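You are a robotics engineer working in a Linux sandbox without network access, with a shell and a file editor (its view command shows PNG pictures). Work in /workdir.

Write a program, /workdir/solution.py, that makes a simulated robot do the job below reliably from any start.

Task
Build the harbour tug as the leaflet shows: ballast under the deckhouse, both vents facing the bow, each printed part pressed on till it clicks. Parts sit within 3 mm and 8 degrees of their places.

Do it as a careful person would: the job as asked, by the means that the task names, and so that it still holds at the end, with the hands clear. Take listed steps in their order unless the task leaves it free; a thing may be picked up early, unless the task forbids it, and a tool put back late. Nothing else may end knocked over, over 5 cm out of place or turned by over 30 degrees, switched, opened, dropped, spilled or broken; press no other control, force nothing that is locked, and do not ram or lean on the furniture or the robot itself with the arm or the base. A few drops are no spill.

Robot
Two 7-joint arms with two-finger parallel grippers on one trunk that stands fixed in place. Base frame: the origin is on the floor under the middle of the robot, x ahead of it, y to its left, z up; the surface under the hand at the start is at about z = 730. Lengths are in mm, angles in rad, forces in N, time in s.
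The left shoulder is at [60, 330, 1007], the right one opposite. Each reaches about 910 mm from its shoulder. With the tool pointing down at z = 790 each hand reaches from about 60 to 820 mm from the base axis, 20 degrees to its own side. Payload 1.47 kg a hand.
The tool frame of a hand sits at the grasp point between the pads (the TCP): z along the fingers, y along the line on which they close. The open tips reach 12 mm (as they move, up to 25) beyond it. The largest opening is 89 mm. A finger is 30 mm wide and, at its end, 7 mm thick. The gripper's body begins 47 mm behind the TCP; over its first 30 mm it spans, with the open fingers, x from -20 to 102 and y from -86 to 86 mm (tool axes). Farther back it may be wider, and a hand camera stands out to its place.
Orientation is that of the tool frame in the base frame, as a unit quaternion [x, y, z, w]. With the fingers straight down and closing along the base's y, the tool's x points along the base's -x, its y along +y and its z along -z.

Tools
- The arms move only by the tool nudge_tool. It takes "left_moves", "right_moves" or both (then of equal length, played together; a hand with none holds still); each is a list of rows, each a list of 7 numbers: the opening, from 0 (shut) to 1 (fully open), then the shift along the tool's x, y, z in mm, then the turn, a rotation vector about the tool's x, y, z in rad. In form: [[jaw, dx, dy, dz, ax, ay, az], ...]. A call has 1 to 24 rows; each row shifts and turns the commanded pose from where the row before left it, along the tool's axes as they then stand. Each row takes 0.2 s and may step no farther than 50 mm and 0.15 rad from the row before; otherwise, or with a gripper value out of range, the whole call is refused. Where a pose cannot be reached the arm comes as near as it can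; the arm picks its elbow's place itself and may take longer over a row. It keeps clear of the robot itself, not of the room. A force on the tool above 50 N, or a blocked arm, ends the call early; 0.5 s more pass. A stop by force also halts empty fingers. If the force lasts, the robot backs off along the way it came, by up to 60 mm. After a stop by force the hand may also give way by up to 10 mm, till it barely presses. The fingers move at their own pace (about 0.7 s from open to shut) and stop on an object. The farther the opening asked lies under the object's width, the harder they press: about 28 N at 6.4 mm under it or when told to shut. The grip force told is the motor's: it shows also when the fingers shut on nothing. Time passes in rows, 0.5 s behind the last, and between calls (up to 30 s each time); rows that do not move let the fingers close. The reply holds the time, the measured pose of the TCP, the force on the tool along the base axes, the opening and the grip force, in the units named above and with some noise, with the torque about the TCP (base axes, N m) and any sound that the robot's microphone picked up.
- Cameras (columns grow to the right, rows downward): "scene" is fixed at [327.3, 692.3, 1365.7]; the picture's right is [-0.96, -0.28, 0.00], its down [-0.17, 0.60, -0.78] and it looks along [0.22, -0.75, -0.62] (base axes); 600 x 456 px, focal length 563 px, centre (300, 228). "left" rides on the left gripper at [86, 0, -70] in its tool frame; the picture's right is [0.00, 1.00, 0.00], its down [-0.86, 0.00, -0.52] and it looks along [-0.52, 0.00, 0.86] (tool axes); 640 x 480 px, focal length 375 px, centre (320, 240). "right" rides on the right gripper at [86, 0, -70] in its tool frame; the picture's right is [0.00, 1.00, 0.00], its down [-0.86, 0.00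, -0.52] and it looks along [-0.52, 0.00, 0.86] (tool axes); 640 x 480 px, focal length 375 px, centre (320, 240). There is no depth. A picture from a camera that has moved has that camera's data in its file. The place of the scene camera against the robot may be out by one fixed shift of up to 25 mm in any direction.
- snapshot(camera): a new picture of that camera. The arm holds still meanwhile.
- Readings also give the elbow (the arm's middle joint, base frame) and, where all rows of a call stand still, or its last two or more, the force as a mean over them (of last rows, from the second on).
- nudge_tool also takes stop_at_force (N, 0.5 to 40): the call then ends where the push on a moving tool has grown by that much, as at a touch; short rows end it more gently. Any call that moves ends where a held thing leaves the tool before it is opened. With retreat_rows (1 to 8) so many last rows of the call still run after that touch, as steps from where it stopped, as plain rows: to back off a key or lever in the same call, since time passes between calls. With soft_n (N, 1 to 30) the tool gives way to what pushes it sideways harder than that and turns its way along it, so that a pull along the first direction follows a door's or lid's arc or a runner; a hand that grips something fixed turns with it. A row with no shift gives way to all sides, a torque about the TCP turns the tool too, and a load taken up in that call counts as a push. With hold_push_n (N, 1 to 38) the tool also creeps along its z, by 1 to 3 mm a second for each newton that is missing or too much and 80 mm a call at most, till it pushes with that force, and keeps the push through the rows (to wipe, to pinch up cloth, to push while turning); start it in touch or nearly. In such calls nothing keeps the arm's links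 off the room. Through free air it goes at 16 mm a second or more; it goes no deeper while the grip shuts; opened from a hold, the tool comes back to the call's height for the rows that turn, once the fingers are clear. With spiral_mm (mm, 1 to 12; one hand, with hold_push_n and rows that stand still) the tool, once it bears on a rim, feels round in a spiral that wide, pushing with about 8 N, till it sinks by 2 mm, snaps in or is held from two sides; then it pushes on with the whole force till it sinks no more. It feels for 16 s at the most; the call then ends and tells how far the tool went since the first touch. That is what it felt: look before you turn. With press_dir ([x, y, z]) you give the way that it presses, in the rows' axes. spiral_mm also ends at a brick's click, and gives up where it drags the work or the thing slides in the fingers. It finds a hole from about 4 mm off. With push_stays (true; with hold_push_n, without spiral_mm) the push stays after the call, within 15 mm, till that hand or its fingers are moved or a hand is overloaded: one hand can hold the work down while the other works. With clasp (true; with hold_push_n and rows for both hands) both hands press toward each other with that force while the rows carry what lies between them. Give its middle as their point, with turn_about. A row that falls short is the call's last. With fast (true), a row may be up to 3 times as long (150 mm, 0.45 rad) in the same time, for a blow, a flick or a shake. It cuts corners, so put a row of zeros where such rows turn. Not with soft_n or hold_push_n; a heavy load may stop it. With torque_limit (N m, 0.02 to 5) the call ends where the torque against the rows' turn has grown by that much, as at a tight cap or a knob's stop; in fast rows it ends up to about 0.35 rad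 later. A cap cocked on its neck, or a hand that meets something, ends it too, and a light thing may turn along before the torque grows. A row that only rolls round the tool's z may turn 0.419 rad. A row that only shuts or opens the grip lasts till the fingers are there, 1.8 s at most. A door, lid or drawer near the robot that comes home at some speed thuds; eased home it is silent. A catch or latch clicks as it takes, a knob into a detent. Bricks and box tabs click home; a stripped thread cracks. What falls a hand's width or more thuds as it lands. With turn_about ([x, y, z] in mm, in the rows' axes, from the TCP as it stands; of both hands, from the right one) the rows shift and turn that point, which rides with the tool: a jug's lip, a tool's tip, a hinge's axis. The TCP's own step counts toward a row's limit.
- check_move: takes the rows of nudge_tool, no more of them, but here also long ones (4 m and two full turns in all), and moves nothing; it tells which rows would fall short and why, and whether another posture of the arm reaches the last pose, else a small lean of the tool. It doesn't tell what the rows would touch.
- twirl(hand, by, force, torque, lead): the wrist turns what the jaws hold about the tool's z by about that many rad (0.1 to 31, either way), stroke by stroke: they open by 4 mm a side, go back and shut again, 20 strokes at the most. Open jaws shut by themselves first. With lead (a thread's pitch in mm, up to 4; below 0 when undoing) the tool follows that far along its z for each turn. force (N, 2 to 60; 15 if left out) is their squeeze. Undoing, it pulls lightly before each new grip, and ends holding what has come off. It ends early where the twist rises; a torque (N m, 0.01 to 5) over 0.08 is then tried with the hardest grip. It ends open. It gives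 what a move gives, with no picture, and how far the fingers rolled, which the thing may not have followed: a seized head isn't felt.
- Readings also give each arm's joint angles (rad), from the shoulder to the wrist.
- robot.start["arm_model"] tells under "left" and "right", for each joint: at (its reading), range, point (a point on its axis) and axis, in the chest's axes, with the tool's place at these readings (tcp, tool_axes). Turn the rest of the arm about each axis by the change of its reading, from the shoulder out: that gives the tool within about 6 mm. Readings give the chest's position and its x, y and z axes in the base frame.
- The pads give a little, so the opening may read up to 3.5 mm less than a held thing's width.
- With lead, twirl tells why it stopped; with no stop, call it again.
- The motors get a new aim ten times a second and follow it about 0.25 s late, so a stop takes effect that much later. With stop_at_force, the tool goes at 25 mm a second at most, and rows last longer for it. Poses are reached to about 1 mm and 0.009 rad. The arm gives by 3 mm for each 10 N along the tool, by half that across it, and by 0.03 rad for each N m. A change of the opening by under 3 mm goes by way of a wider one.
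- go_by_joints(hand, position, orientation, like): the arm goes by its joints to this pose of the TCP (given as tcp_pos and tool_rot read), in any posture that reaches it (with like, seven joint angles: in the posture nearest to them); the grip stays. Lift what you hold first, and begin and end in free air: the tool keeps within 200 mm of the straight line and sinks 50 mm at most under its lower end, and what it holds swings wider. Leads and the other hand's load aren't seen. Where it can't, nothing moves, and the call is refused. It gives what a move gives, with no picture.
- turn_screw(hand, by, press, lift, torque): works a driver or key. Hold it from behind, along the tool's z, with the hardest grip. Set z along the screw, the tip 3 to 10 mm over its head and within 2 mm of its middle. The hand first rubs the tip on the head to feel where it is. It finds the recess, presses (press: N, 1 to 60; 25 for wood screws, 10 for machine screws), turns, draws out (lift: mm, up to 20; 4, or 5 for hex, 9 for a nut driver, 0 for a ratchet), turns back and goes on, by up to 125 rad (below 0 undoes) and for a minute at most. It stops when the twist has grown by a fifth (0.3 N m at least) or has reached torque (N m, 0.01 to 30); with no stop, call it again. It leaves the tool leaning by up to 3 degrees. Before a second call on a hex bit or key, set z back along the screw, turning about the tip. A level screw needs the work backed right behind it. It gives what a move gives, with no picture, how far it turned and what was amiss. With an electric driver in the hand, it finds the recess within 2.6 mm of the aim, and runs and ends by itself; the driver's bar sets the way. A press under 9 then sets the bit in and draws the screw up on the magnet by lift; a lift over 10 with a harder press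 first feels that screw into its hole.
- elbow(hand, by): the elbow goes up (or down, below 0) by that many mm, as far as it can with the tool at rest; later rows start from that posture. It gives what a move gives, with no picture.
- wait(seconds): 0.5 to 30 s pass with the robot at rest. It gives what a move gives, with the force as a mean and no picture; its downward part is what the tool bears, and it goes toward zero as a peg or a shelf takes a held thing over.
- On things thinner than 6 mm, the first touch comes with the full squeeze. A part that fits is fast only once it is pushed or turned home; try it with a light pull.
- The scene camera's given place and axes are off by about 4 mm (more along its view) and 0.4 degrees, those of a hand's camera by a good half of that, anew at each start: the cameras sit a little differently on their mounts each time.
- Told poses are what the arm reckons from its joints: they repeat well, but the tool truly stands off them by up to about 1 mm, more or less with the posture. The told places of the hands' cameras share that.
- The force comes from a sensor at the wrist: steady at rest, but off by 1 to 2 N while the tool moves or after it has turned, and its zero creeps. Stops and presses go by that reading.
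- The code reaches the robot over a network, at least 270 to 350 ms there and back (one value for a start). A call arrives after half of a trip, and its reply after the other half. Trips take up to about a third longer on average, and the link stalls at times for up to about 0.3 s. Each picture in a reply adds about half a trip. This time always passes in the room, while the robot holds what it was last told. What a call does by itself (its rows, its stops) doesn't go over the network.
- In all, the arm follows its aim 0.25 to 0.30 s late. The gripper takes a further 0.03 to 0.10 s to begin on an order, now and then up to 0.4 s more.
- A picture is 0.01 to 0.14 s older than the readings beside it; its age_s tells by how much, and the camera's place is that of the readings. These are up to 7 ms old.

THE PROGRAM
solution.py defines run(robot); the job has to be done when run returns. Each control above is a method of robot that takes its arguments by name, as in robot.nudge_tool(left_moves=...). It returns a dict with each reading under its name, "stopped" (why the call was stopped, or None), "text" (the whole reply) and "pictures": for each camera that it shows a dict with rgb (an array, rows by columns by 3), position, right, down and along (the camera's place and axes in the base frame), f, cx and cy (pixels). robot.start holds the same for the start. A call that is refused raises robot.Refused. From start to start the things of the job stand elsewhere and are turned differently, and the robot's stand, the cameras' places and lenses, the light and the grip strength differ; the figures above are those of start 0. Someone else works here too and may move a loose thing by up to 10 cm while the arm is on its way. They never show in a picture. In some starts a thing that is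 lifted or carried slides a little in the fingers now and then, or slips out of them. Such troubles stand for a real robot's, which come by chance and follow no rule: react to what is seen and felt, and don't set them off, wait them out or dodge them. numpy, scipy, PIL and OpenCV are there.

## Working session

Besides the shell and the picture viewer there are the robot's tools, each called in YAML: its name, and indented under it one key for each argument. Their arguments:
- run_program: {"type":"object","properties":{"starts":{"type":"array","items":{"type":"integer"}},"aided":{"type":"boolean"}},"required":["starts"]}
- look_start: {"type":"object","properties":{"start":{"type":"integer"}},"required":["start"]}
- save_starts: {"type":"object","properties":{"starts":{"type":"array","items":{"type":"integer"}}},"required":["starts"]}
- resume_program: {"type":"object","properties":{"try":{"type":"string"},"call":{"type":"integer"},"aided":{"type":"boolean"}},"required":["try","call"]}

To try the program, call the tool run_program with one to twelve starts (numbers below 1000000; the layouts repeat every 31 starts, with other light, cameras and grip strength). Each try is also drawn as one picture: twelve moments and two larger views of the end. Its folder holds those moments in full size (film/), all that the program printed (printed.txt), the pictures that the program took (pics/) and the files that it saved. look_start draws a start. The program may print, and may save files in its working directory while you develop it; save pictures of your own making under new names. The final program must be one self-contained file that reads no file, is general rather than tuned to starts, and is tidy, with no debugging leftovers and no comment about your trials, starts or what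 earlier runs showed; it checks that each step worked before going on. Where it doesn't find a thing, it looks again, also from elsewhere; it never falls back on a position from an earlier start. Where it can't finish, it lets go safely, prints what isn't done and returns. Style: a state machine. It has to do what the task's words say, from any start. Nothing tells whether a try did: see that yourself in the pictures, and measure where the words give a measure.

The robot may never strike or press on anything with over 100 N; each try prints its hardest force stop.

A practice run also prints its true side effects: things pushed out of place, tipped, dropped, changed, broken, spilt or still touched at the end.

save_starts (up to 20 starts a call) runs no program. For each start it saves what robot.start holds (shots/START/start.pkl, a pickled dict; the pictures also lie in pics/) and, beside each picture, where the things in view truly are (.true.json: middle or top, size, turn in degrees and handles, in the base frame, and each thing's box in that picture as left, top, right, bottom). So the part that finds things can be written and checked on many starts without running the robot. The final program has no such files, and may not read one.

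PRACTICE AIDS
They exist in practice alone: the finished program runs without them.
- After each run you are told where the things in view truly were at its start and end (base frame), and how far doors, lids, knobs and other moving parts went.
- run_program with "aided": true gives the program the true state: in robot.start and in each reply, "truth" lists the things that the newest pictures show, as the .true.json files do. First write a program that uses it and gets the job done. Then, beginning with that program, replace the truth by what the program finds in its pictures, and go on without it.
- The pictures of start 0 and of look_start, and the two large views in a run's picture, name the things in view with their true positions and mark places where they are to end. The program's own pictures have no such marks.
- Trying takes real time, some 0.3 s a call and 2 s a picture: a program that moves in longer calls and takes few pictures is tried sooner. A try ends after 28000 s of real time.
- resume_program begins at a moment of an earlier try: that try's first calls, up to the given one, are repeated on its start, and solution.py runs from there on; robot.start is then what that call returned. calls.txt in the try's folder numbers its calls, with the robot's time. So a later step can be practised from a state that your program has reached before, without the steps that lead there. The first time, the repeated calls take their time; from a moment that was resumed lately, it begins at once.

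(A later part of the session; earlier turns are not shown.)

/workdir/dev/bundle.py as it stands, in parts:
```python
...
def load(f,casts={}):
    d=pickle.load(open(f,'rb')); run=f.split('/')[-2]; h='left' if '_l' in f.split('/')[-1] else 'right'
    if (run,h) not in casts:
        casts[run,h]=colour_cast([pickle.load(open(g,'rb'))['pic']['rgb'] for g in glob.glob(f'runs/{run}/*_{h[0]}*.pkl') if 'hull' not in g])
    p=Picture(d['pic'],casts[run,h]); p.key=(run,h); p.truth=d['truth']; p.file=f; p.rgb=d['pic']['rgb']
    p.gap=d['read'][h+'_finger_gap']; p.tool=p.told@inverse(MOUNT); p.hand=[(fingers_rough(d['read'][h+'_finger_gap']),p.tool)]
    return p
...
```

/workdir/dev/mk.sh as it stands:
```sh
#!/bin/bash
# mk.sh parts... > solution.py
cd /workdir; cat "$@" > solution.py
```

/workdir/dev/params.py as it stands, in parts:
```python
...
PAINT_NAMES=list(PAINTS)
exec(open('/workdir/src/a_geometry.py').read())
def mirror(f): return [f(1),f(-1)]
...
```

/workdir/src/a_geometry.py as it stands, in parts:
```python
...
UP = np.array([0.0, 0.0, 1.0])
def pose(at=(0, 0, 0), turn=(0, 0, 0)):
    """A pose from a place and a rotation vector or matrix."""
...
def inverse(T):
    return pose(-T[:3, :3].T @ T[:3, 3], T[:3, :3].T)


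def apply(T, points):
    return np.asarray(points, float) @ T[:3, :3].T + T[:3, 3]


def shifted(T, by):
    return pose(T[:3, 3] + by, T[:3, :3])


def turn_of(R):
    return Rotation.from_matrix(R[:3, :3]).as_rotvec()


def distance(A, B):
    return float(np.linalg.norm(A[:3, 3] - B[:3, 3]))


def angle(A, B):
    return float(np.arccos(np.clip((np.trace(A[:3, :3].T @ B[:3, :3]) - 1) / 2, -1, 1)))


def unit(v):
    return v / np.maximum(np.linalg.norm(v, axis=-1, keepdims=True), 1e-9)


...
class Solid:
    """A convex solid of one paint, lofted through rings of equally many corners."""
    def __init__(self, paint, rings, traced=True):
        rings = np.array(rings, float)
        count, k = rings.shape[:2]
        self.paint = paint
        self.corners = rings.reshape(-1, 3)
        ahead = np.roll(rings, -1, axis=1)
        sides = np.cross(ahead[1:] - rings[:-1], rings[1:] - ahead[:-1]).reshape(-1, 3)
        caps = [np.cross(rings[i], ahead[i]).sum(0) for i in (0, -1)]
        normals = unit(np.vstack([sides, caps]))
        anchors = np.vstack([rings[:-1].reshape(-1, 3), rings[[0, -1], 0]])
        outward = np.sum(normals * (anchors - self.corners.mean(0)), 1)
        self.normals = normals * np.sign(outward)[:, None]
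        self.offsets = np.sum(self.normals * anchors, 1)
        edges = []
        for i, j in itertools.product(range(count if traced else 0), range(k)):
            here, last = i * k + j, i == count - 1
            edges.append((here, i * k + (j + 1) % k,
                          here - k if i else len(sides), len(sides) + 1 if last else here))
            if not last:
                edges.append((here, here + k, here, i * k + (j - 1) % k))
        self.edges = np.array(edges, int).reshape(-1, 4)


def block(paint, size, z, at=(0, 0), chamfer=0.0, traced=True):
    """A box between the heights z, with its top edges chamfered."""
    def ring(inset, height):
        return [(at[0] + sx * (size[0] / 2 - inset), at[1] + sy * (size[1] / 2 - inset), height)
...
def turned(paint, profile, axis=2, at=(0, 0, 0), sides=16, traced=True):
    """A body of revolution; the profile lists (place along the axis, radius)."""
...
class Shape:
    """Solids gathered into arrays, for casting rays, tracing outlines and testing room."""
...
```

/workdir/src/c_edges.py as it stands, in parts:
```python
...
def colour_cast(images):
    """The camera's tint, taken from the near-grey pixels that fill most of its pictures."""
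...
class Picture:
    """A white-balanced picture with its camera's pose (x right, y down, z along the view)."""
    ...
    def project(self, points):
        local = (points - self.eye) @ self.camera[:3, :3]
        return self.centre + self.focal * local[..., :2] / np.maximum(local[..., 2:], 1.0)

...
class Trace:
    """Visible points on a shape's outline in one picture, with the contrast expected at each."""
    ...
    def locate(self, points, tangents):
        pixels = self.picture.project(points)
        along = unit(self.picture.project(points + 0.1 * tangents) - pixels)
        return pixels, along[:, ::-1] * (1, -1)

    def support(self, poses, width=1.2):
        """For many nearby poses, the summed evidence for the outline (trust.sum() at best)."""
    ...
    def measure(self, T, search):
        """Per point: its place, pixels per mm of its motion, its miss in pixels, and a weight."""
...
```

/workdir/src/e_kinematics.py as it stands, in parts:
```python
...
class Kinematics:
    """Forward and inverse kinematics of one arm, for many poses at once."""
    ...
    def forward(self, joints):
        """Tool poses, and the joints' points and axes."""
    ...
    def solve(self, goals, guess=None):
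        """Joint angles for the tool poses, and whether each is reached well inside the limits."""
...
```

```bash
cd /workdir && python3 -c "
import cv2,numpy as np
ims=[cv2.imread(f'shots/{s}/pics/000_scene.png') for s in (2,5,9,11,18,20,24,28,30)]
cv2.imwrite('dev/m.png',np.vstack([np.hstack(ims[i*3:i*3+3]) for i in range(3)]))
"; grep -o '"harbour tug leaflet[^}]*' -r runs/*/printed.txt | head; python3 - <<'E'
import pickle,glob
for r in ('008_start6','008_start11','008_start25','004_start0'):
    seen={}
    for f in glob.glob(f'/workdir/runs/{r}/*.pkl'):
        d=pickle.load(open(f,'rb'))
        if isinstance(d,dict):
            for t in d.get('truth') or []:
                if 'leaf' in t['name']: seen[tuple(t['centre'])]=t
    print(r,seen)
E
```

```text
008_start6 {(906.0, -58.0, 863.0): {'name': 'harbour tug leaflet', 'centre': [906.0, -58.0, 863.0], 'size': [420.0, 193.0, 265.0], 'yaw': -88.0, 'tilt': 0, 'foot_top_z': [730.0, 995.0]}}
008_start11 {(912.0, 168.0, 863.0): {'name': 'harbour tug leaflet', 'centre': [912.0, 168.0, 863.0], 'size': [420.0, 193.0, 265.0], 'yaw': -91.0, 'tilt': 0, 'foot_top_z': [730.0, 995.0]}}
008_start25 {(904.0, 146.0, 863.0): {'name': 'harbour tug leaflet', 'centre': [904.0, 146.0, 863.0], 'size': [420.0, 193.0, 265.0], 'yaw': -92.0, 'tilt': 0, 'foot_top_z': [730.0, 995.0]}}
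004_start0 {(902.0, 14.0, 863.0): {'name': 'harbour tug leaflet', 'centre': [902.0, 14.0, 863.0], 'size': [420.0, 193.0, 265.0], 'yaw': -94.0, 'tilt': 0, 'foot_top_z': [730.0, 995.0]}}
```

View /workdir/dev/m.png

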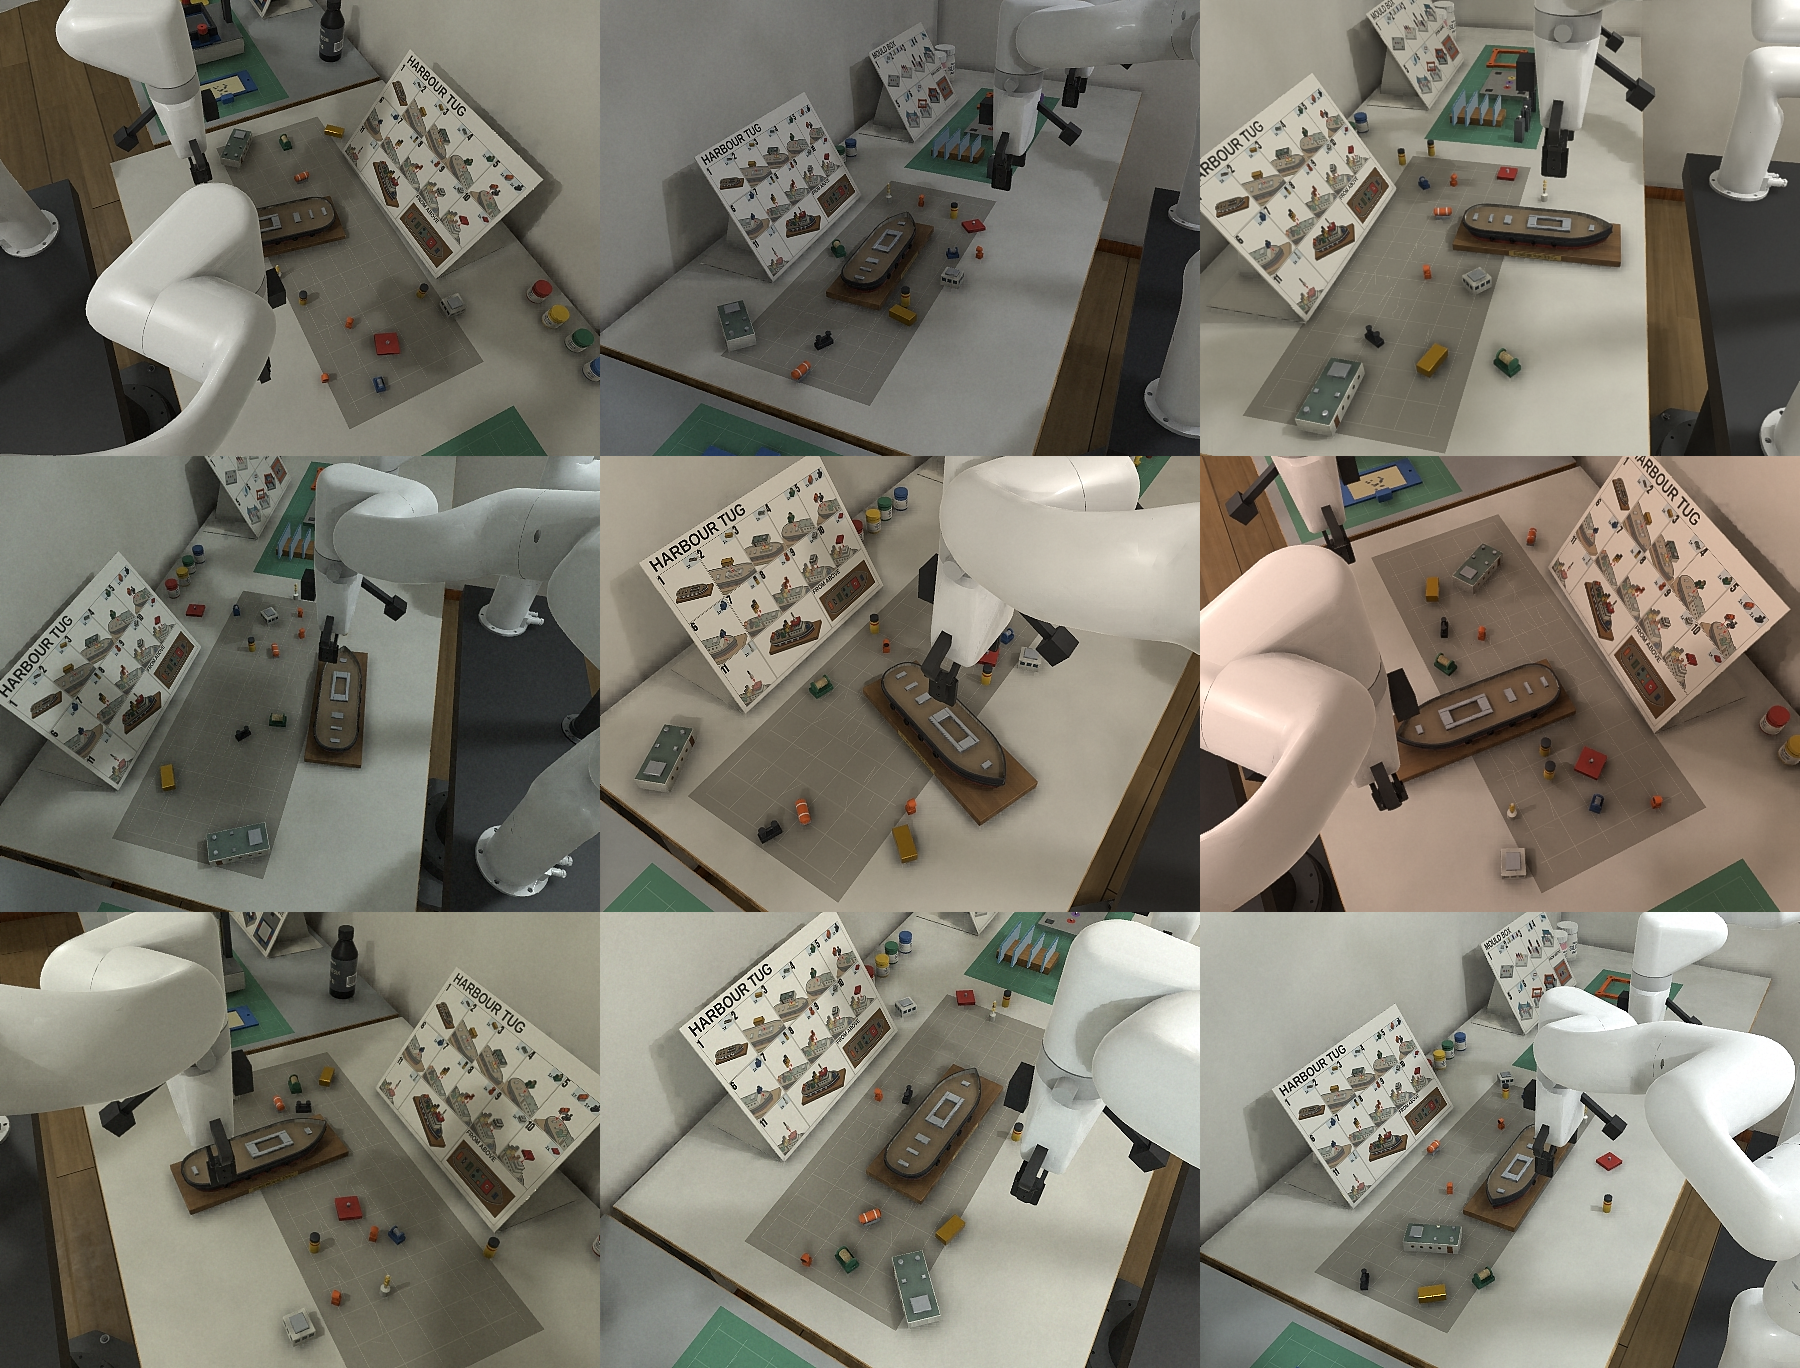

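```bash
cd /workdir && python3 - <<'E'
import pickle,numpy as np
d=pickle.load(open('runs/008_start6/survey_l0.pkl','rb'))
print({k:v for k,v in d['pic'].items() if k!='rgb'}); print(d['read'])
A=pickle.load(open('dev/allt.pkl','rb'))
for s in A:
    for t in A[s]:
        x,y,_=t['centre']; r=np.hypot(x-60,abs(y)-330); az=np.degrees(np.arctan2(y-np.sign(y)*330,x-60))
        if r>720 and t['name'] not in('corner post','clouded film','tug hull'): print(s,t['name'].split()[-1],int(r),int((t['yaw']-az+90)%180-90),end=' | ')
E
cat dev/base.py | head -40
```

```text
{'position': array([ 519.7,  420.1, 1130.6]), 'right': array([ 0.0019, -1.    , -0.0011]), 'down': array([-0.9991, -0.002 ,  0.0418]), 'along': array([-0.0418,  0.0011, -0.9991]), 'f': 374.8, 'cx': 320.0, 'cy': 240.0, 'age_s': 0.04}
{'stopped': None, 'text': 'time: 7.2\nleft_tcp_pos: [478.6, 420.3, 1026.9]\nleft_tool_rot: [0.969, 0.002, 0.248, -0.001]\nleft_wrist_force: [-2.7, 0.2, -1.1]\nleft_wrist_torque: [-0.08, -0.38, -0.05]\nleft_finger_gap: 88.8\nleft_finger_force: 0.1\nleft_joint angles: [-0.23, -0.506, -0.021, 2.527, 0.183, 0.639, -0.368]\nleft_elbow: [-33.9, 309.0, 1288.9]\nright_tcp_pos: [230.0, -600.3, 1020.1]\nright_tool_rot: [0.877, -0.481, 0.002, -0.001]\nright_wrist_force: [0.4, -0.1, 0.1]\nright_wrist_torque: [0.0, 0.01, -0.01]\nright_finger_gap: 88.8\nright_finger_force: 0.1\nright_joint angles: [-1.011, -0.548, 0.0, 2.391, 0.003, 1.297, -0.009]\nright_elbow: [2.9, -239.1, 1284.1]\nchest position: [0.1, 0.0, 1007.1]\nchest axes: [[1.0, 0.0, 0.0], [0.0, 1.0, 0.0], [0.0, 0.0, 1.0]]', 'time': 7.2, 'left_tcp_pos': [478.6, 420.3, 1026.9], 'left_tool_rot': [0.969, 0.002, 0.248, -0.001], 'left_wrist_force': [-2.7, 0.2, -1.1], 'left_wrist_torque': [-0.08, -0.38, -0.05], 'left_finger_gap': 88.8, 'left_finger_force':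 0.1, 'left_joint angles': [-0.23, -0.506, -0.021, 2.527, 0.183, 0.639, -0.368], 'left_elbow': [-33.9, 309.0, 1288.9], 'right_tcp_pos': [230.0, -600.3, 1020.1], 'right_tool_rot': [0.877, -0.481, 0.002, -0.001], 'right_wrist_force': [0.4, -0.1, 0.1], 'right_wrist_torque': [0.0, 0.01, -0.01], 'right_finger_gap': 88.8, 'right_finger_force': 0.1, 'right_joint angles': [-1.011, -0.548, 0.0, 2.391, 0.003, 1.297, -0.009], 'right_elbow': [2.9, -239.1, 1284.1], 'chest position': [0.1, 0.0, 1007.1], 'chest axes': [[1.0, 0.0, 0.0], [0.0, 1.0, 0.0], [0.0, 0.0, 1.0]], 'truth': [{'name': 'tug hull', 'centre': [463.0, 70.0, 757.0], 'size': [324.0, 120.0, 55.0], 'yaw': -1.0, 'tilt': 0, 'foot_top_z': [730.0, 785.0]}, {'name': 'ballast block', 'centre': [568.0, 211.0, 739.0], 'size': [50.0, 24.0, 18.0], 'yaw': 39.0, 'tilt': 0, 'foot_top_z': [730.0, 748.0]}, {'name': 'deckhouse', 'centre': [625.0, 331.0, 747.0], 'size': [110.0, 52.0, 34.0], 'yaw': 59.0, 'tilt': 0, 'foot_top_z': [730.0, 764.0]}, {'name': 'towing winch', 'centre': [404.0, 203.0, 744.0], 'size': [24.0, 38.0, 29.0], 'yaw': 2.0, 'tilt': 0, 'foot_top_z': [730.0, 759.0]}, {'name': 'towing bollard', 'centre': [768.0, 351.0, 743.0], 'size': [14.0, 34.0, 26.0], 'yaw': 132.0, 'tilt': 0, 'foot_top_z': [730.0, 755.0]}, {'name': 'life raft', 'centre': [628.0, -129.0, 742.0], 'size': [16.0, 38.0, 24.0], 'yaw': -69.0, 'tilt': 0, 'foot_top_z': [730.0, 753.0]}, {'name': 'anchor windlass', 'centre': [666.0, -58.0, 741.0], 'size': [18.0, 26.0, 23.0], 'yaw': 140.0, 'tilt': 0, 'foot_top_z': [730.0, 753.0]}, {'name': 'tug funnel', 'centre': [465.0, -225.0, 750.0], 'size': [17.0, 17.0, 40.0], 'yaw': -16.0, 'tilt': 0, 'foot_top_z': [730.0, 770.0]}, {'name': 'tug funnel', 'centre': [753.0, -74.0, 750.0], 'size': [17.0, 17.0, 40.0], 'yaw': 151.0, 'tilt':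 0, 'foot_top_z': [730.0, 770.0]}, {'name': 'cowl vent', 'centre': [724.0, 1.0, 744.0], 'size': [13.0, 13.0, 28.0], 'yaw': 39.0, 'tilt': 0, 'foot_top_z': [730.0, 758.0]}, {'name': 'cowl vent', 'centre': [542.0, -426.0, 744.0], 'size': [13.0, 13.0, 28.0], 'yaw': -77.0, 'tilt': 0, 'foot_top_z': [730.0, 758.0]}, {'name': 'wheelhouse', 'centre': [616.0, -215.0, 744.0], 'size': [36.0, 40.0, 29.0], 'yaw': -86.0, 'tilt': 0, 'foot_top_z': [730.0, 759.0]}, {'name': 'wheelhouse roof', 'centre': [750.0, -150.0, 739.0], 'size': [42.0, 46.0, 18.0], 'yaw': -59.0, 'tilt': 0, 'foot_top_z': [730.0, 748.0]}, {'name': 'lamp mast', 'centre': [477.0, -136.0, 757.0], 'size': [15.0, 15.0, 54.0], 'yaw': 157.0, 'tilt': 0, 'foot_top_z': [730.0, 784.0]}, {'name': 'clouded film', 'centre': [575.0, 580.0, 740.0], 'size': [196.0, 116.0, 20.0], 'yaw': 0.0, 'tilt': 0, 'foot_top_z': [730.0, 750.0]}]}
0 vent 748 86 | 0 wheelhouse 739 35 | 1 windlass 746 -23 | 1 funnel 789 -72 | 2 block 787 -43 | 2 funnel 756 69 | 2 wheelhouse 790 78 | 3 raft 739 70 | 3 vent 752 -22 | 3 mast 775 -30 | 4 vent 720 84 | 4 wheelhouse 748 73 | 4 roof 722 -55 | 5 deckhouse 799 -51 | 5 winch 761 63 | 5 mast 758 -75 | 6 funnel 738 -49 | 6 vent 741 65 | 7 raft 725 87 | 7 funnel 749 70 | 9 funnel 787 52 | 9 funnel 730 -34 | 10 raft 763 -7 | 10 windlass 747 -21 | 11 windlass 723 13 | 11 roof 837 87 | 12 bollard 725 -54 | 13 funnel 765 45 | 13 vent 753 -5 | 14 winch 737 56 | 14 bollard 733 35 | 14 funnel 775 42 | 16 deckhouse 749 -10 | 16 windlass 743 -69 | 17 block 744 -18 | 17 raft 763 -88 | 18 deckhouse 798 -66 | 18 winch 732 4 | 18 funnel 735 19 | 19 windlass 775 -18 | 19 vent 749 -72 | 20 raft 804 -33 | 21 funnel 790 74 | 21 mast 740 -7 | 24 block 735 59 | 24 funnel 779 -42 | 25 vent 722 63 | 25 vent 854 -38 | 27 block 766 13 |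 27 vent 729 13 | 27 vent 774 -53 | 28 bollard 722 40 | 28 vent 754 27 | 28 wheelhouse 786 -37 | 29 funnel 743 65 | 29 vent 737 2 | 30 raft 816 -22 | 30 wheelhouse 750 -43 | import numpy as np, cv2, pickle, time
from scipy.spatial.transform import Rotation as Rot
def down(yaw, tilt=0.0):
    """fingers down; yaw 0: camera on robot side"""
    return Rot.from_euler('z',yaw).as_matrix()@np.diag([-1.,1,-1])@Rot.from_euler('y',tilt).as_matrix()
class Dev:
    def __init__(s,robot):
        s.r=robot; s.last=robot.start; s.jaw={'left':1.,'right':1.}; s.n=0; s.log=[]
    def pose(s,h):
        return np.array(s.last[h+'_tcp_pos']),Rot.from_quat(s.last[h+'_tool_rot']).as_matrix()
    def rows(s,h,p,R,jaw,step=45,astep=0.14):
        p0,R0=s.pose(h); p=np.array(p,float)
        rv=Rot.from_matrix(R0.T@R).as_rotvec()
        n=int(max(1,np.ceil(np.linalg.norm(p-p0)/step),np.ceil(np.linalg.norm(rv)/astep)))
        out=[];Rc=R0
        for i in range(n):
            out.append([jaw,*(Rc.T@(p-p0)/n),*(rv/n)]); Rc=Rc@Rot.from_rotvec(rv/n).as_matrix()
        return [[float(x) for x in r] for r in out]
    def move(s,h,p,R,jaw=None,step=45,**kw):
        if jaw is not None: s.jaw[h]=jaw
        rows=s.rows(h,p,R,s.jaw[h],step)
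        for i in range(0,len(rows),24):
            s.last=s.r.nudge_tool(**{h+'_moves':rows[i:i+24]},**kw)
            if s.last['stopped']: print('stopped',s.last['stopped']); break
        q,Q=s.pose(h)
        if np.linalg.norm(q-p)>3: print(h,'err',np.round(q-p,1),np.round(Rot.from_matrix(R.T@Q).as_rotvec(),3),'t',s.last['time'],'pics',list(s.last.get('pictures',{})), s.last[h+'_joint angles'])
        return s.last
    def snap(s,cam,name):
        r=s.r.snapshot(camera=cam); p=r['pictures'][cam]
        pickle.dump(dict(pic=p,truth=r.get('truth'),read={k:v for k,v in s.last.items() if k!='pictures'}),open(f'{name}.pkl','wb'))
        cv2.imwrite(f'{name}.png',p['rgb'][:,:,::-1]); return p
    def look(s,h,target,dist,yaw,tilt,name):
        R=down(yaw,tilt); al=R@np.array([-0.515,0,0.857]); cam=np.array(target)-al*dist
        s.move(h,cam-R@np.array([86,0,-70.]),R); return s.snap(h,name)
```

```bash
cd /workdir && python3 - <<'E'
import re
s=open('src/a_geometry.py').read()
s=s.replace('''        self.paint = paint
        self.corners''','''        self.paint, self.rings, self.traced = paint, rings, traced
        self.corners''')
s=s.replace('''        self.edges = np.array(edges, int).reshape(-1, 4)

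''','''        self.edges = np.array(edges, int).reshape(-1, 4)

    def moved(self, T):
        return Solid(self.paint, apply(T, self.rings), self.traced)

''',1)
open('src/a_geometry.py','w').write(s)
E
cat > src/b_models.py <<'E'
# ----------------------------------------------------------------------------
# The kit and the gripper. A part's frame is at the middle of its foot, with x
# toward the bow once it is mounted.
# ----------------------------------------------------------------------------

PAINTS = {
    "white": (1.0, 1.0, 0.95), "peg": (0.72, 0.75, 0.8), "grey": (0.45, 0.46, 0.48),
    "black": (0.2, 0.2, 0.22), "glass": (0.25, 0.28, 0.3), "hand": (0.15, 0.15, 0.15),
    "yellow": (0.8, 0.6, 0.12), "orange": (0.95, 0.42, 0.17), "red": (0.65, 0.2, 0.18),
    "green": (0.2, 0.42, 0.3), "sage": (0.45, 0.56, 0.5), "blue": (0.17, 0.26, 0.45),
    "rope": (0.8, 0.7, 0.5), "deck": (0.62, 0.52, 0.38), "wood": (0.5, 0.35, 0.2),
}
PAINT_NAMES = list(PAINTS)
SIDES = (1, -1)
DECK = 42.5


def hull_solids(outlined):
    """The hull on its stand. Its pegs are known exactly, its outline only roughly."""
    half = [(-147.5, 18.9, 48), (-141.5, 29.7, 48), (-131.5, 38, 48), (-119.5, 43.6, 48), (-101.5, 46.3, 48),
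            (58.5, 46.4, 48), (78.5, 43.7, 49), (98.5, 36.6, 50.5), (118.5, 25.2, 52), (133.5, 14, 54.5)]
    rail = np.array([(-150, 0, 48), *half, (146, 0, 55), *[(x, -y, z) for x, y, z in half[::-1]]])
    outer = rail[:, :2]
    inward = unit(np.roll(outer, -1, 0) - outer)[:, ::-1] * (1, -1)
    mitre = inward + np.roll(inward, 1, 0)
    inner = outer + 3.6 * mitre / np.sum(mitre * inward, 1)[:, None]

    def slab(paint, ring, z):
        return Solid(paint, [np.c_[ring, np.full(len(ring), h)] for h in z], traced=False)

    def post(k):
        return [(*outer[k], DECK - 5), rail[k], (*inner[k], rail[k, 2]), (*inner[k], DECK - 5)]

    return [block("wood", (323, 119.5), (0, 17.5), traced=outlined),
            slab("black", outer, (17, DECK - 0.1)), slab("deck", inner, (DECK - 0.1, DECK)),
            *[Solid("black", [post(k - 1), post(k)], outlined) for k in range(len(rail))],
            *[block("peg", size, (DECK, DECK + 5), (x, 0), 1) for x, size in (
                (-126.5, (8, 20)), (-95.6, (7, 24)), (-61.7, (14, 26)), (101.7, (10, 16)))],
            *[block("peg", (83.8, 7.1), (DECK, DECK + 7), (20, s * 16.05), 1) for s in SIDES],
            *[block("peg", (16.5, 25), (DECK, DECK + 7), (20 + s * 33.65, 0), 1) for s in SIDES]]


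BALLAST = [block("yellow", (49.8, 23.9), (0.6, 17.8), chamfer=1)]
DECKHOUSE = [block("white", (109.8, 51.9), (0.4, 25.9)), block("sage", (107.7, 49.8), (25.9, 26)),
             block("peg", (24, 28), (26, 32), (32, 0), 1),
             *[block("peg", (5.7, 5.7), (26, 33.9), (-9, s * 16), 1) for s in SIDES],
             *[turned("peg", [(26, 4), (32.9, 4), (33.9, 3)], at=(-41, s * 14, 0)) for s in SIDES]]
WINCH = [block("green", (23.6, 37.4), (0.4, 9.6)), turned("rope", [(-12, 6.8), (12, 6.8)], 1, (0, 0, 19)),
         *[turned("green", [(s * 12, 9.9), (s * 15, 9.9)], 1, (0, 0, 19)) for s in SIDES]]
WINDLASS = [block("blue", (17.7, 25.6), (0.5, 9.5)), turned("grey", [(-7, 4.35), (7, 4.35)], 1, (0, 0, 16)),
            *[turned("blue", [(s * 7, 6.9), (s * 10, 6.9)], 1, (0, 0, 16)) for s in SIDES]]
BOLLARD = [block("black", (13.7, 33.4), (0.2, 9.3)), block("black", (4.5, 31.6), (15.2, 19.2)),
           *[turned("black", [(9.3, 3.9), (23.6, 3.9)], at=(0, s * 10, 0)) for s in SIDES],
           *[turned("black", [(23.6, 5.1), (25.5, 5.1)], at=(0, s * 10, 0)) for s in SIDES]]
RAFT = [block("grey", (15.2, 29.4), (0, 9.2)),
        turned("orange", [(-19, 4.8), (-16.4, 7.9), (16.4, 7.9), (19, 4.8)], 1, (0, 0, 15.7)),
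        *[turned("white", [(s * 7.85, 8.1), (s * 10.15, 8.1)], 1, (0, 0, 15.7)) for s in SIDES]]
FUNNEL = [turned("yellow", [(0.8, 8.35), (31.7, 8.35)]), turned("red", [(23.6, 8.45), (27.6, 8.45)]),
          turned("black", [(31.7, 8.6), (39.8, 8.6)])]
VENT = [block("orange", (12.4, 12.4), (0, 11.5)), turned("orange", [(11.5, 4.45), (21.6, 4.45)]),
        turned("orange", [(-4, 5.15), (6.45, 6.5)], 0, (0, 0, 21.6)),
        turned("black", [(6.45, 5.2), (6.55, 5.2)], 0, (0, 0, 21.6))]
WHEELHOUSE = [block("white", (35.7, 39.7), (0.7, 23.8)), block("peg", (21.8, 25.8), (23.8, 29), chamfer=1),
              *[block("glass", (8, 39.9), (11.5, 20.6), (k * 11, 0)) for k in (-1, 0, 1)],
              *[block("glass", (35.9, 9), (11.5, 20.6), (0, k * 12)) for k in (-1, 0, 1)]]
ROOF = [block("red", (41.3, 45.2), (0.6, 9.2)), turned("peg", [(9.2, 3), (16.8, 3), (17.8, 2)])]
MAST = [turned("white", [(0.2, 7.5), (16, 7.5), (17.6, 1.8)]), turned("white", [(17.6, 1.8), (54, 1.8)]),
        *[turned("yellow", [(z, 3.9), (z + 5.2, 2.7)]) for z in (29.2, 38.2, 47.1)]]


def fingertip(gap):
    """How far the fingertips reach beyond the TCP."""
    return np.sqrt(55 ** 2 - (gap / 2 - 8.94) ** 2) - 30.04


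def finger_solids(gap):
    tip, g = fingertip(gap), gap / 2

    def plate(y, half, z, corner):
        ring = [(half, z[0]), (half, z[1] - corner), (half - 0.3 * corner, z[1] - 0.3 * corner), (half - corner, z[1])]
        ring += [(-x, h) for x, h in ring[::-1]]
        return Solid("hand", [[(x, side, h) for x, h in ring] for side in y])

    return [solid for s in SIDES for solid in (
        plate((s * g, s * (g + 1.5)), 14.6, (tip - 38, tip - 1.25), 2.5),
        plate((s * (g + 1.5), s * (g + 6.85)), 15.9, (tip - 36, tip - 0.8), 2.5),
        plate((s * (g + 1.5), s * (g + 13.8)), 7.9, (tip - 46, tip - 9.8), 2.8),
        block("hand", (33, 18), (tip - 80, tip - 38), (0, s * (g + 10.5)), traced=False),
        block("hand", (30, 30), (tip - 80, tip - 45), (0, s * (g + 27)), traced=False))]


PALM = [block("hand", (70, 104), (-153, -47)), block("hand", (36, 40), (-100, -62), (90, 0)),
        block("hand", (70, 20), (-135, -85), (55, 0)), block("hand", (27, 38), (-122, -80), (-43, 0)),
        turned("hand", [(-340, 60), (-153, 60)], sides=8)]
CAMERA_MOUNT = pose((85.7, 0, -70.5), Rotation.from_matrix(
    [[0, -0.8557, -0.5174], [1, 0, 0], [0, -0.5174, 0.8557]]).as_matrix())


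E
cat > src/d_fit.py <<'E'
@dataclass
class Fit:
    pose: np.ndarray
    score: float        # the share of the visible outline that lies on edges
    seen: float         # how much outline there was to go by


def fit(shape, T, pictures, spread, axes=np.eye(3), others=(), expected=None, searches=(4, 3, 2, 1.5, 1.5)):
    """Move the shape from T till its outline lies on the pictures' edges.

    spread tells how far it may shift and turn (about its middle) from the expected pose, along the given axes."""
    expected = T if expected is None else expected
    both = np.kron(np.eye(2), axes)
    stiffness = both @ np.diag(1 / np.square(spread)) @ both.T
    for count, search in enumerate(searches):
        if count % 2 == 0:
            traces = [Trace(p, shape, T, [*p.hand, *others]) for p in pictures]
        middle = apply(T, shape.middle)
        H = stiffness.copy()
        b = -stiffness @ np.r_[middle - apply(expected, shape.middle), turn_of(T[:3, :3] @ expected[:3, :3].T)]
        found = 0.0
        for trace in traces:
            points, gain, miss, weight = trace.measure(T, search)
            found += np.sum(weight / (1 + (miss / 0.8) ** 4))
            weight = weight / (1 + (miss / (0.3 * search)) ** 2) ** 2 / 0.7 ** 2
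            J = np.c_[gain, np.cross(points - middle, gain)]
            H += J.T @ (J * weight[:, None])
            b += J.T @ (weight * miss)
        step = np.linalg.solve(H, b)
        T = pose(middle + step[:3], step[3:]) @ shifted(T, -middle)
    seen = sum(trace.trust.sum() for trace in traces)
    return Fit(T, found / max(seen, 1.0), seen)


def grid(*ranges):
    """All combinations of offsets; each range is (how far to either side, step)."""
    axes = [np.arange(-int(far / step), int(far / step) + 1) * step for far, step in ranges]
    return np.array(list(itertools.product(*axes)), float)


def search(shape, guesses, offsets, pictures, others=(), width=1.5):
    """Each guess, shifted by the offset that suits it best: (evidence, pose), the best first."""
    results = []
    for T in guesses:
        poses = np.tile(T, (len(offsets), 1, 1))
        poses[:, :3, 3] += offsets
        traces = [Trace(p, shape, T, [*p.hand, *others]) for p in pictures]
        evidence = sum(t.support(poses, width) for t in traces) / (10 + sum(t.trust.sum() for t in traces))
        results.append((evidence.max(), poses[evidence.argmax()]))
    return sorted(results, key=lambda result: -result[0])


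def mount_error(pictures, gap):
    """How the hand camera truly sits, against its told place, from the outline of the fingers."""
    fingers = Shape(finger_solids(gap))
    for picture in pictures:
        picture.camera, picture.hand = np.eye(4), []
    told = inverse(CAMERA_MOUNT)
    T = search(fingers, [told], grid((4, 0.5), (4, 0.5), (7, 1)), pictures, width=2)[0][1]
    T = fit(fingers, T, pictures, (2, 2, 3, 0.002, 0.002, 0.002), expected=told).pose
    return told @ inverse(T)


E
cat > dev/lib.py <<'E'
import glob,pickle,sys,time
for f in sorted(glob.glob('/workdir/src/[a-h]_*.py')): exec(compile(open(f).read(),f,'exec'))
def overlay(p,shape,T,others=(),half=None,size=420):
    tr=Trace(p,shape,T,[*p.hand,*others])
    pts=apply(T,tr.points); px,ac=tr.locate(pts,tr.tangents@T[:3,:3].T)
    allp=p.project(apply(T,shape.corners)).clip(0,640)
    lo,hi=allp.min(0),allp.max(0); c=(lo+hi)/2; half=half or max(hi-lo)/2+8; s=size/2/half
    M=np.array([[s,0,size/2-s*c[0]],[0,s,size/2-s*c[1]]])
    im=cv2.warpAffine(np.clip(p.image,0,1.1)**.7*235,M,(size,size),flags=cv2.INTER_CUBIC).clip(0,255).astype(np.uint8)[:,:,::-1].copy()
    _,_,miss,w=tr.measure(T,2)
    for q,m,ww in zip(px@M[:,:2].T+M[:,2],miss,w):
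        cv2.circle(im,tuple((q*8).astype(int)),8,(0,255,0) if abs(m)<.6 and ww>.08 else ((0,0,255) if ww>.08 else (255,255,0)),-1,cv2.LINE_AA,3)
    return im
def sheet(ims,cols,path='/workdir/dev/m.png'):
    ims=list(ims); ims+=[np.zeros_like(ims[0])]*(-len(ims)%cols)
    cv2.imwrite(path,np.vstack([np.hstack(ims[i:i+cols]) for i in range(0,len(ims),cols)]))
E
python3 - <<'E'
exec(open('/workdir/dev/lib.py').read())
P,E=pickle.load(open('/workdir/dev/fit.pkl','rb'))
for run in ('008_start6','008_start11','008_start25'):
  for h in('left','right'):
    ds=[pickle.load(open(f,'rb')) for f in sorted(glob.glob(f'/workdir/runs/{run}/survey_{h[0]}*.pkl'))]
    cast=colour_cast([d['pic']['rgb'] for d in ds]); t=time.time()
    e=mount_error([Picture(d['pic'],cast) for d in ds],88.8); D=inverse(E[run,h])@e
    print(run,h,D[:3,3].round(2),turn_of(D).round(4),round(time.time()-t,2))
E
```

```text
008_start6 left [-0.27  0.02 -0.16] [-0.0006  0.0026  0.0003] 0.91
008_start6 right [0.07 0.15 0.13] [ 0.002  -0.0003  0.0005] 0.77
008_start11 left [-0.07 -0.04 -0.29] [-0.0011  0.001   0.0007] 0.75
008_start11 right [ 0.21 -0.05 -0.05] [-0.0002 -0.0017  0.0001] 0.84
008_start25 left [-0.22 -0.03  0.25] [-0.0003  0.0018 -0.0004] 0.87
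008_start25 right [ 0.13 -0.14  0.44] [-0.0009 -0.0012 -0.0001] 0.95
```

```bash
cd /workdir && cat > src/f_arm.py <<'E'
# ----------------------------------------------------------------------------
# One arm with its gripper and camera
# ----------------------------------------------------------------------------

FULL_GAP = 88.8


def down(yaw, at, pitch=0.0):
    """A tool pose with the fingers down; at yaw 0 the camera is on the robot's side."""
    return pose(at, (0, 0, yaw)) @ np.diag([-1.0, 1, -1, 1]) @ pose(turn=(0, pitch, 0))


def between(A, B, share):
    turn = pose(turn=share * turn_of(A[:3, :3].T @ B[:3, :3]))
    return shifted(A @ turn, share * (B[:3, 3] - A[:3, 3]))


class Arm:
    def __init__(self, robot, side):
        self.robot, self.side = robot, side
        self.kinematics = Kinematics(robot.start, side)
        self.opening = FULL_GAP
        self.cast = colour_cast([robot.start["pictures"][side]["rgb"]])
        self.mount_error = np.eye(4)
        self.read(robot.start)

    def read(self, reply):
        def own(name):
            return np.array(reply[f"{self.side}_{name}"], float)
        self.tool = pose(own("tcp_pos"), Rotation.from_quat(own("tool_rot")).as_matrix())
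        self.joints, self.force, self.gap = own("joint angles"), own("wrist_force"), float(own("finger_gap"))
        self.reply = reply

    def nudge(self, rows, **options):
        """Play the rows; False if they were stopped."""
        for first in range(0, len(rows), 24):
            moves = [[self.opening / FULL_GAP, *map(float, row)] for row in rows[first:first + 24]]
            self.read(self.robot.nudge_tool(**{f"{self.side}_moves": moves}, **options))
            if self.reply["stopped"]:
                return False
        return True

    def follow(self, path, step=40.0, **options):
        """Go in straight lines through the poses; False if stopped on the way."""
        rows, here = [], self.tool
        for goal in path:
            count = max(1, int(np.ceil(max(distance(here, goal) / step, angle(here, goal) / 0.14))))
            stops = [between(here, goal, k / count) for k in range(count + 1)]
            moves = [inverse(A) @ B for A, B in zip(stops, stops[1:])]
            rows += [np.r_[M[:3, 3], turn_of(M)] for M in moves]
            here = goal
        return self.nudge(rows, **options)

    def set_gap(self, gap):
        self.opening = float(np.clip(gap, 0, FULL_GAP))
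        self.nudge([np.zeros(6)] * 2)

    def swing(self, goal, joints):
        """Go by the joints into the given posture; False if the robot finds no way."""
        try:
            self.read(self.robot.go_by_joints(hand=self.side, position=goal[:3, 3].tolist(), like=joints.tolist(),
                                              orientation=Rotation.from_matrix(goal[:3, :3]).as_quat().tolist()))
        except self.robot.Refused:
            return False
        return not self.reply["stopped"]

    def shoot(self):
        return self.robot.snapshot(camera=self.side)["pictures"][self.side]

    def develop(self, shot):
        picture = Picture(shot, self.cast, self.mount_error)
        picture.tool = picture.told @ inverse(CAMERA_MOUNT)
        picture.hand = [(Shape(finger_solids(self.gap)), picture.tool)]
        return picture

    def look(self):
        return self.develop(self.shoot())


E
cat > dev/x3.py <<'E'
import pickle
STEPS=[('block',BALLAST,(20,0,DECK),90,24,8.5,0),('deckhouse',DECKHOUSE,(20,0,DECK),90,52,7,0),('winch',WINCH,(-61.7,0,DECK),90,30,11,0),
 ('raft',RAFT,(-126.5,0,DECK),0,16,8,0),('bollard',BOLLARD,(-95.6,0,DECK),90,34,1.5,0),('windlass',WINDLASS,(101.7,0,DECK),90,20,11,-4),
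 ('funnel',FUNNEL,(-21,14,DECK+26),0,17,14,0),('funnel',FUNNEL,(-21,-14,DECK+26),0,17,14,0),('vent',VENT,(11,16,DECK+26),90,13,3,0),('vent',VENT,(11,-16,DECK+26),90,13,3,0),
 ('wheelhouse',WHEELHOUSE,(52,0,DECK+26),90,40,6,0),('roof',ROOF,(52,0,DECK+50),90,46,1.5,0),('mast',MAST,(52,0,DECK+59),90,15,2.5,0)]
def v6(T): return np.r_[T[:3,3],turn_of(T)*100].round(2)
def run(robot):
    arms={h:Arm(robot,h) for h in('left','right')}
    n=[0]
    def look(a,name,**kw):
        s=a.shoot(); n[0]+=1
        pickle.dump(dict(pic=s,cast=a.cast,E=a.mount_error,gap=a.gap,**kw),open(f'{n[0]:03d}_{name}.pkl','wb')); return a.develop(s)
    def go(a,G):
        q,ok=a.kinematics.solve([G])
        if not(ok[0] and a.swing(G,q[0])): print('swing failed',ok); a.follow([G])
    park=lambda a:go(a,down(np.pi+(1 if a.side=='left' else -1),(230,600*(1 if a.side=='left' else -1),1020)))
    truth={}
    def note(ts):
        for t in ts or []: truth[t['name'],tuple(t['centre'])]=t
    note(robot.start['truth'])
    for h in('right','left'):
        a=arms[h]; m=1 if h=='left' else -1
        if h=='right': park(arms['left'])
        shots=[]
        for x,y in((480,m*330),(600,m*100)):
            go(a,down(np.pi,(x,y,1027),.5)); r=robot.snapshot(camera=h); shots.append(r['pictures'][h]); note(r['truth'])
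        a.cast=colour_cast([s['rgb'] for s in shots]); a.mount_error=mount_error([a.develop(s) for s in shots],a.gap); park(a)
    things=[(t['name'].split()[-1],pose((*t['centre'][:2],730),(0,0,np.radians(t['yaw'])))) for t in truth.values()]
    H=[T for k,T in things if k=='hull'][0]; built=hull_solids(False); last=None
    for name,solids,at,axis,width,tipz,du in STEPS:
        shape=Shape(solids); best=None
        for i,(k,T) in enumerate(things):
            if k!=name: continue
            for a in arms.values():
              for flip in(0,np.pi):
                g=down(np.radians(axis-90)+flip,(du,0,tipz+fingertip(width)))
                for s1 in (np.arange(8)*np.pi/4 if name in('funnel','mast') else [0]):
                  for s2 in ([0] if name in('vent','deckhouse','windlass') else [0,np.pi]):
                    P=T@pose(turn=(0,0,s1)); G=pose(at,(0,0,s2))
                    q,ok=a.kinematics.solve([P@g,shifted(P@g,UP*70),H@G@g,shifted(H@G@g,UP*60)])
                    c=np.abs(q[:,6]).max()+5*((P@g@[100,0,0,1])[0]>800)
                    if ok.all() and (best is None or c<best[0]): best=c,i,a,g,P,G
        if best is None:
            print('SKIP',name)
            if name in('deckhouse','wheelhouse'): break
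            continue
        _,i,a,g,P,G=best; things.pop(i)
        if last not in(None,a): park(last)
        last=a; print('=====',name,a.side)
        hov=shifted(P@g,UP*70); go(a,shifted(hov,UP*(930-hov[2,3]))); a.follow([hov])
        p1=look(a,name+'_hover',T=P); f=fit(shape,P,[p1],(3,3,.7,.002,.002,.1),searches=(8,6,4,3,2,1.5)); print('hover',v6(inverse(P)@f.pose),round(f.score,2)); P=f.pose
        a.opening=width+12; a.follow([shifted(P@g,UP*15)]); a.follow([P@g],step=8,stop_at_force=6)
        p2=look(a,name+'_open',T=P); f=fit(shape,P,[p1,p2],(3,3,.7,.002,.002,.1)); print('open',v6(inverse(P)@f.pose),round(f.score,2),a.reply['stopped']); P=f.pose
        a.set_gap(0); print('gap',a.gap,a.reply[a.side+'_finger_force'])
        hold=inverse(a.tool)@P; print('hold-plan',v6(g@hold)); hold[1,3]-=(hold@[*shape.middle,1])[1]
        top=max(shape.high[2],at[2]+45)+730+25; z=top+g[2,3]
        over=H@G@g; A=shifted(a.tool,UP*(z-a.tool[2,3])); B=shifted(over,UP*(z-over[2,3]))
        q,ok=a.kinematics.solve([B]); qs=np.linspace(a.joints,q[0],12); mid=a.kinematics.forward(qs)[0]; mid[:,:3,3]=np.linspace(A[:3,3],B[:3,3],12)
        if not a.follow([A,*mid[1:-1],B,shifted(over,UP*22)]): print('carry stopped',a.reply['stopped'],a.gap); return
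        p3=look(a,name+'_over',hold=hold,H=H,G=G); asm=Shape(built)
        f=fit(shape,p3.tool@hold,[p3],(1,.3,.3,.01,.03,.01),p3.tool[:3,:3]); new=inverse(p3.tool)@f.pose; print('inhand',v6(inverse(hold)@new),round(f.score,2),a.gap); hold=new
        f=fit(asm,H,[p3],(3,3,1.5,.004,.004,.03),others=[(shape,f.pose)],searches=(6,5,4,3,2,1.5,1.5)); print('hull',v6(inverse(H)@f.pose),round(f.score,2),f.seen.round(),f.pose[2,3].round(1)); H=f.pose
        goal=H@G@inverse(hold); err=lambda:v6(inverse(H@G)@a.tool@hold)
        for k in range(3):
            a.follow([shifted(goal,UP*11)]); e=err(); print(' align',e)
            if np.hypot(*e[:2])<.35: break
        f0=a.force.copy()
        a.follow([shifted(goal,-UP*2)],step=1.5,stop_at_force=3); print(' touch',err(),(a.force-f0).round(1),a.reply['stopped'],a.gap)
        if name!='block':
          for k in range(10):
            a.nudge([np.r_[0,0,1.2,0,0,0]]); tx=[l for l in a.reply['text'].split('\n') if not l.startswith(('left_','right_','chest','time','truth'))]
            print(' press',err(),(a.force-f0).round(1),tx,a.gap)
            if (a.force-f0)[2]>22 or 'click' in str(tx): break
        p4=look(a,name+'_in',hold=hold,H=H,G=G)
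        a.set_gap(width+7); a.follow([shifted(a.tool,UP*70)])
        p5=look(a,name+'_done',H=H,G=G)
        fh=fit(asm,H,[p5],(3,3,1.5,.004,.004,.03),others=[(shape,H@G)]); f=fit(shape,fh.pose@G,[p5],(2,2,2,.03,.03,.1),others=[(asm,fh.pose)])
        print('hull moved',v6(inverse(H)@fh.pose),'seated',v6(inverse(fh.pose@G)@f.pose),round(f.score,2)); H=fh.pose
        built=built+[s.moved(G) for s in solids]
        a.opening=FULL_GAP; a.follow([shifted(a.tool,UP*(950-a.tool[2,3]))])
E
dev/mk.sh src/[a-f]_*.py dev/x3.py; python3 - <<'E'
import pickle,numpy as np
A=pickle.load(open('/workdir/dev/allt.pkl','rb'))
for s in A:
    h=A[s][0]['centre']
    print(s,h[:2],[t['name'].split()[-1] for t in A[s] if t['name'] not in('corner post','clouded film') and not any(np.hypot(t['centre'][0]-60,t['centre'][1]-m)<700 and np.hypot(h[0]-60,h[1]-m)<640 for m in(330,-330))])
E
```

```text
0 [618.0, 7.0] ['hull', 'block', 'deckhouse', 'winch', 'bollard', 'raft', 'windlass', 'funnel', 'funnel', 'vent', 'vent', 'wheelhouse', 'roof', 'mast']
1 [626.0, 153.0] ['raft', 'windlass', 'funnel', 'vent', 'roof']
2 [566.0, 110.0] ['block', 'windlass', 'funnel', 'vent', 'vent', 'wheelhouse', 'roof']
3 [650.0, -133.0] ['winch', 'raft', 'vent', 'vent', 'mast']
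4 [422.0, 201.0] ['bollard', 'funnel', 'vent', 'wheelhouse', 'roof']
5 [686.0, 132.0] ['hull', 'block', 'deckhouse', 'winch', 'bollard', 'raft', 'windlass', 'funnel', 'funnel', 'vent', 'vent', 'wheelhouse', 'roof', 'mast']
6 [463.0, 70.0] ['bollard', 'funnel', 'vent', 'roof']
7 [625.0, 137.0] ['deckhouse', 'bollard', 'raft', 'funnel', 'vent', 'vent', 'wheelhouse', 'roof', 'mast']
8 [451.0, 145.0] ['raft']
9 [477.0, -59.0] ['windlass', 'funnel', 'funnel']
10 [622.0, 80.0] ['raft', 'windlass', 'vent', 'roof', 'mast']
11 [432.0, 53.0] ['windlass', 'roof']
12 [637.0, 84.0] ['block', 'bollard', 'funnel', 'funnel', 'vent', 'wheelhouse']
13 [631.0, 197.0] ['block', 'windlass', 'funnel', 'vent', 'vent']
14 [603.0, 169.0] ['winch', 'bollard', 'funnel', 'funnel', 'vent']
15 [634.0, -35.0] ['hull', 'block', 'deckhouse', 'winch', 'bollard', 'raft', 'windlass', 'funnel', 'funnel', 'vent', 'vent', 'wheelhouse', 'roof', 'mast']
16 [562.0, 138.0] ['deckhouse', 'raft', 'windlass', 'funnel', 'roof']
17 [579.0, -69.0] ['block', 'winch', 'raft']
18 [509.0, 47.0] ['deckhouse', 'winch', 'funnel']
19 [570.0, 168.0] ['raft', 'windlass', 'vent', 'vent', 'mast']
20 [573.0, -84.0] ['block', 'deckhouse', 'bollard', 'raft', 'vent', 'vent']
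21 [644.0, 137.0] ['winch', 'windlass', 'funnel', 'funnel', 'vent', 'vent', 'wheelhouse', 'mast']
22 [523.0, 74.0] ['funnel', 'roof']
23 [510.0, 200.0] ['bollard', 'vent', 'wheelhouse']
24 [559.0, 42.0] ['block', 'funnel']
25 [448.0, 107.0] ['windlass', 'vent', 'vent']
26 [615.0, 40.0] ['windlass', 'funnel', 'wheelhouse', 'mast']
27 [509.0, 57.0] ['block', 'vent', 'vent']
28 [608.0, 44.0] ['bollard', 'funnel', 'vent', 'wheelhouse', 'roof', 'mast']
29 [613.0, -77.0] ['deckhouse', 'winch', 'bollard', 'raft', 'funnel', 'vent', 'vent']
30 [599.0, -57.0] ['block', 'deckhouse', 'winch', 'bollard', 'raft', 'funnel', 'vent', 'wheelhouse']
```

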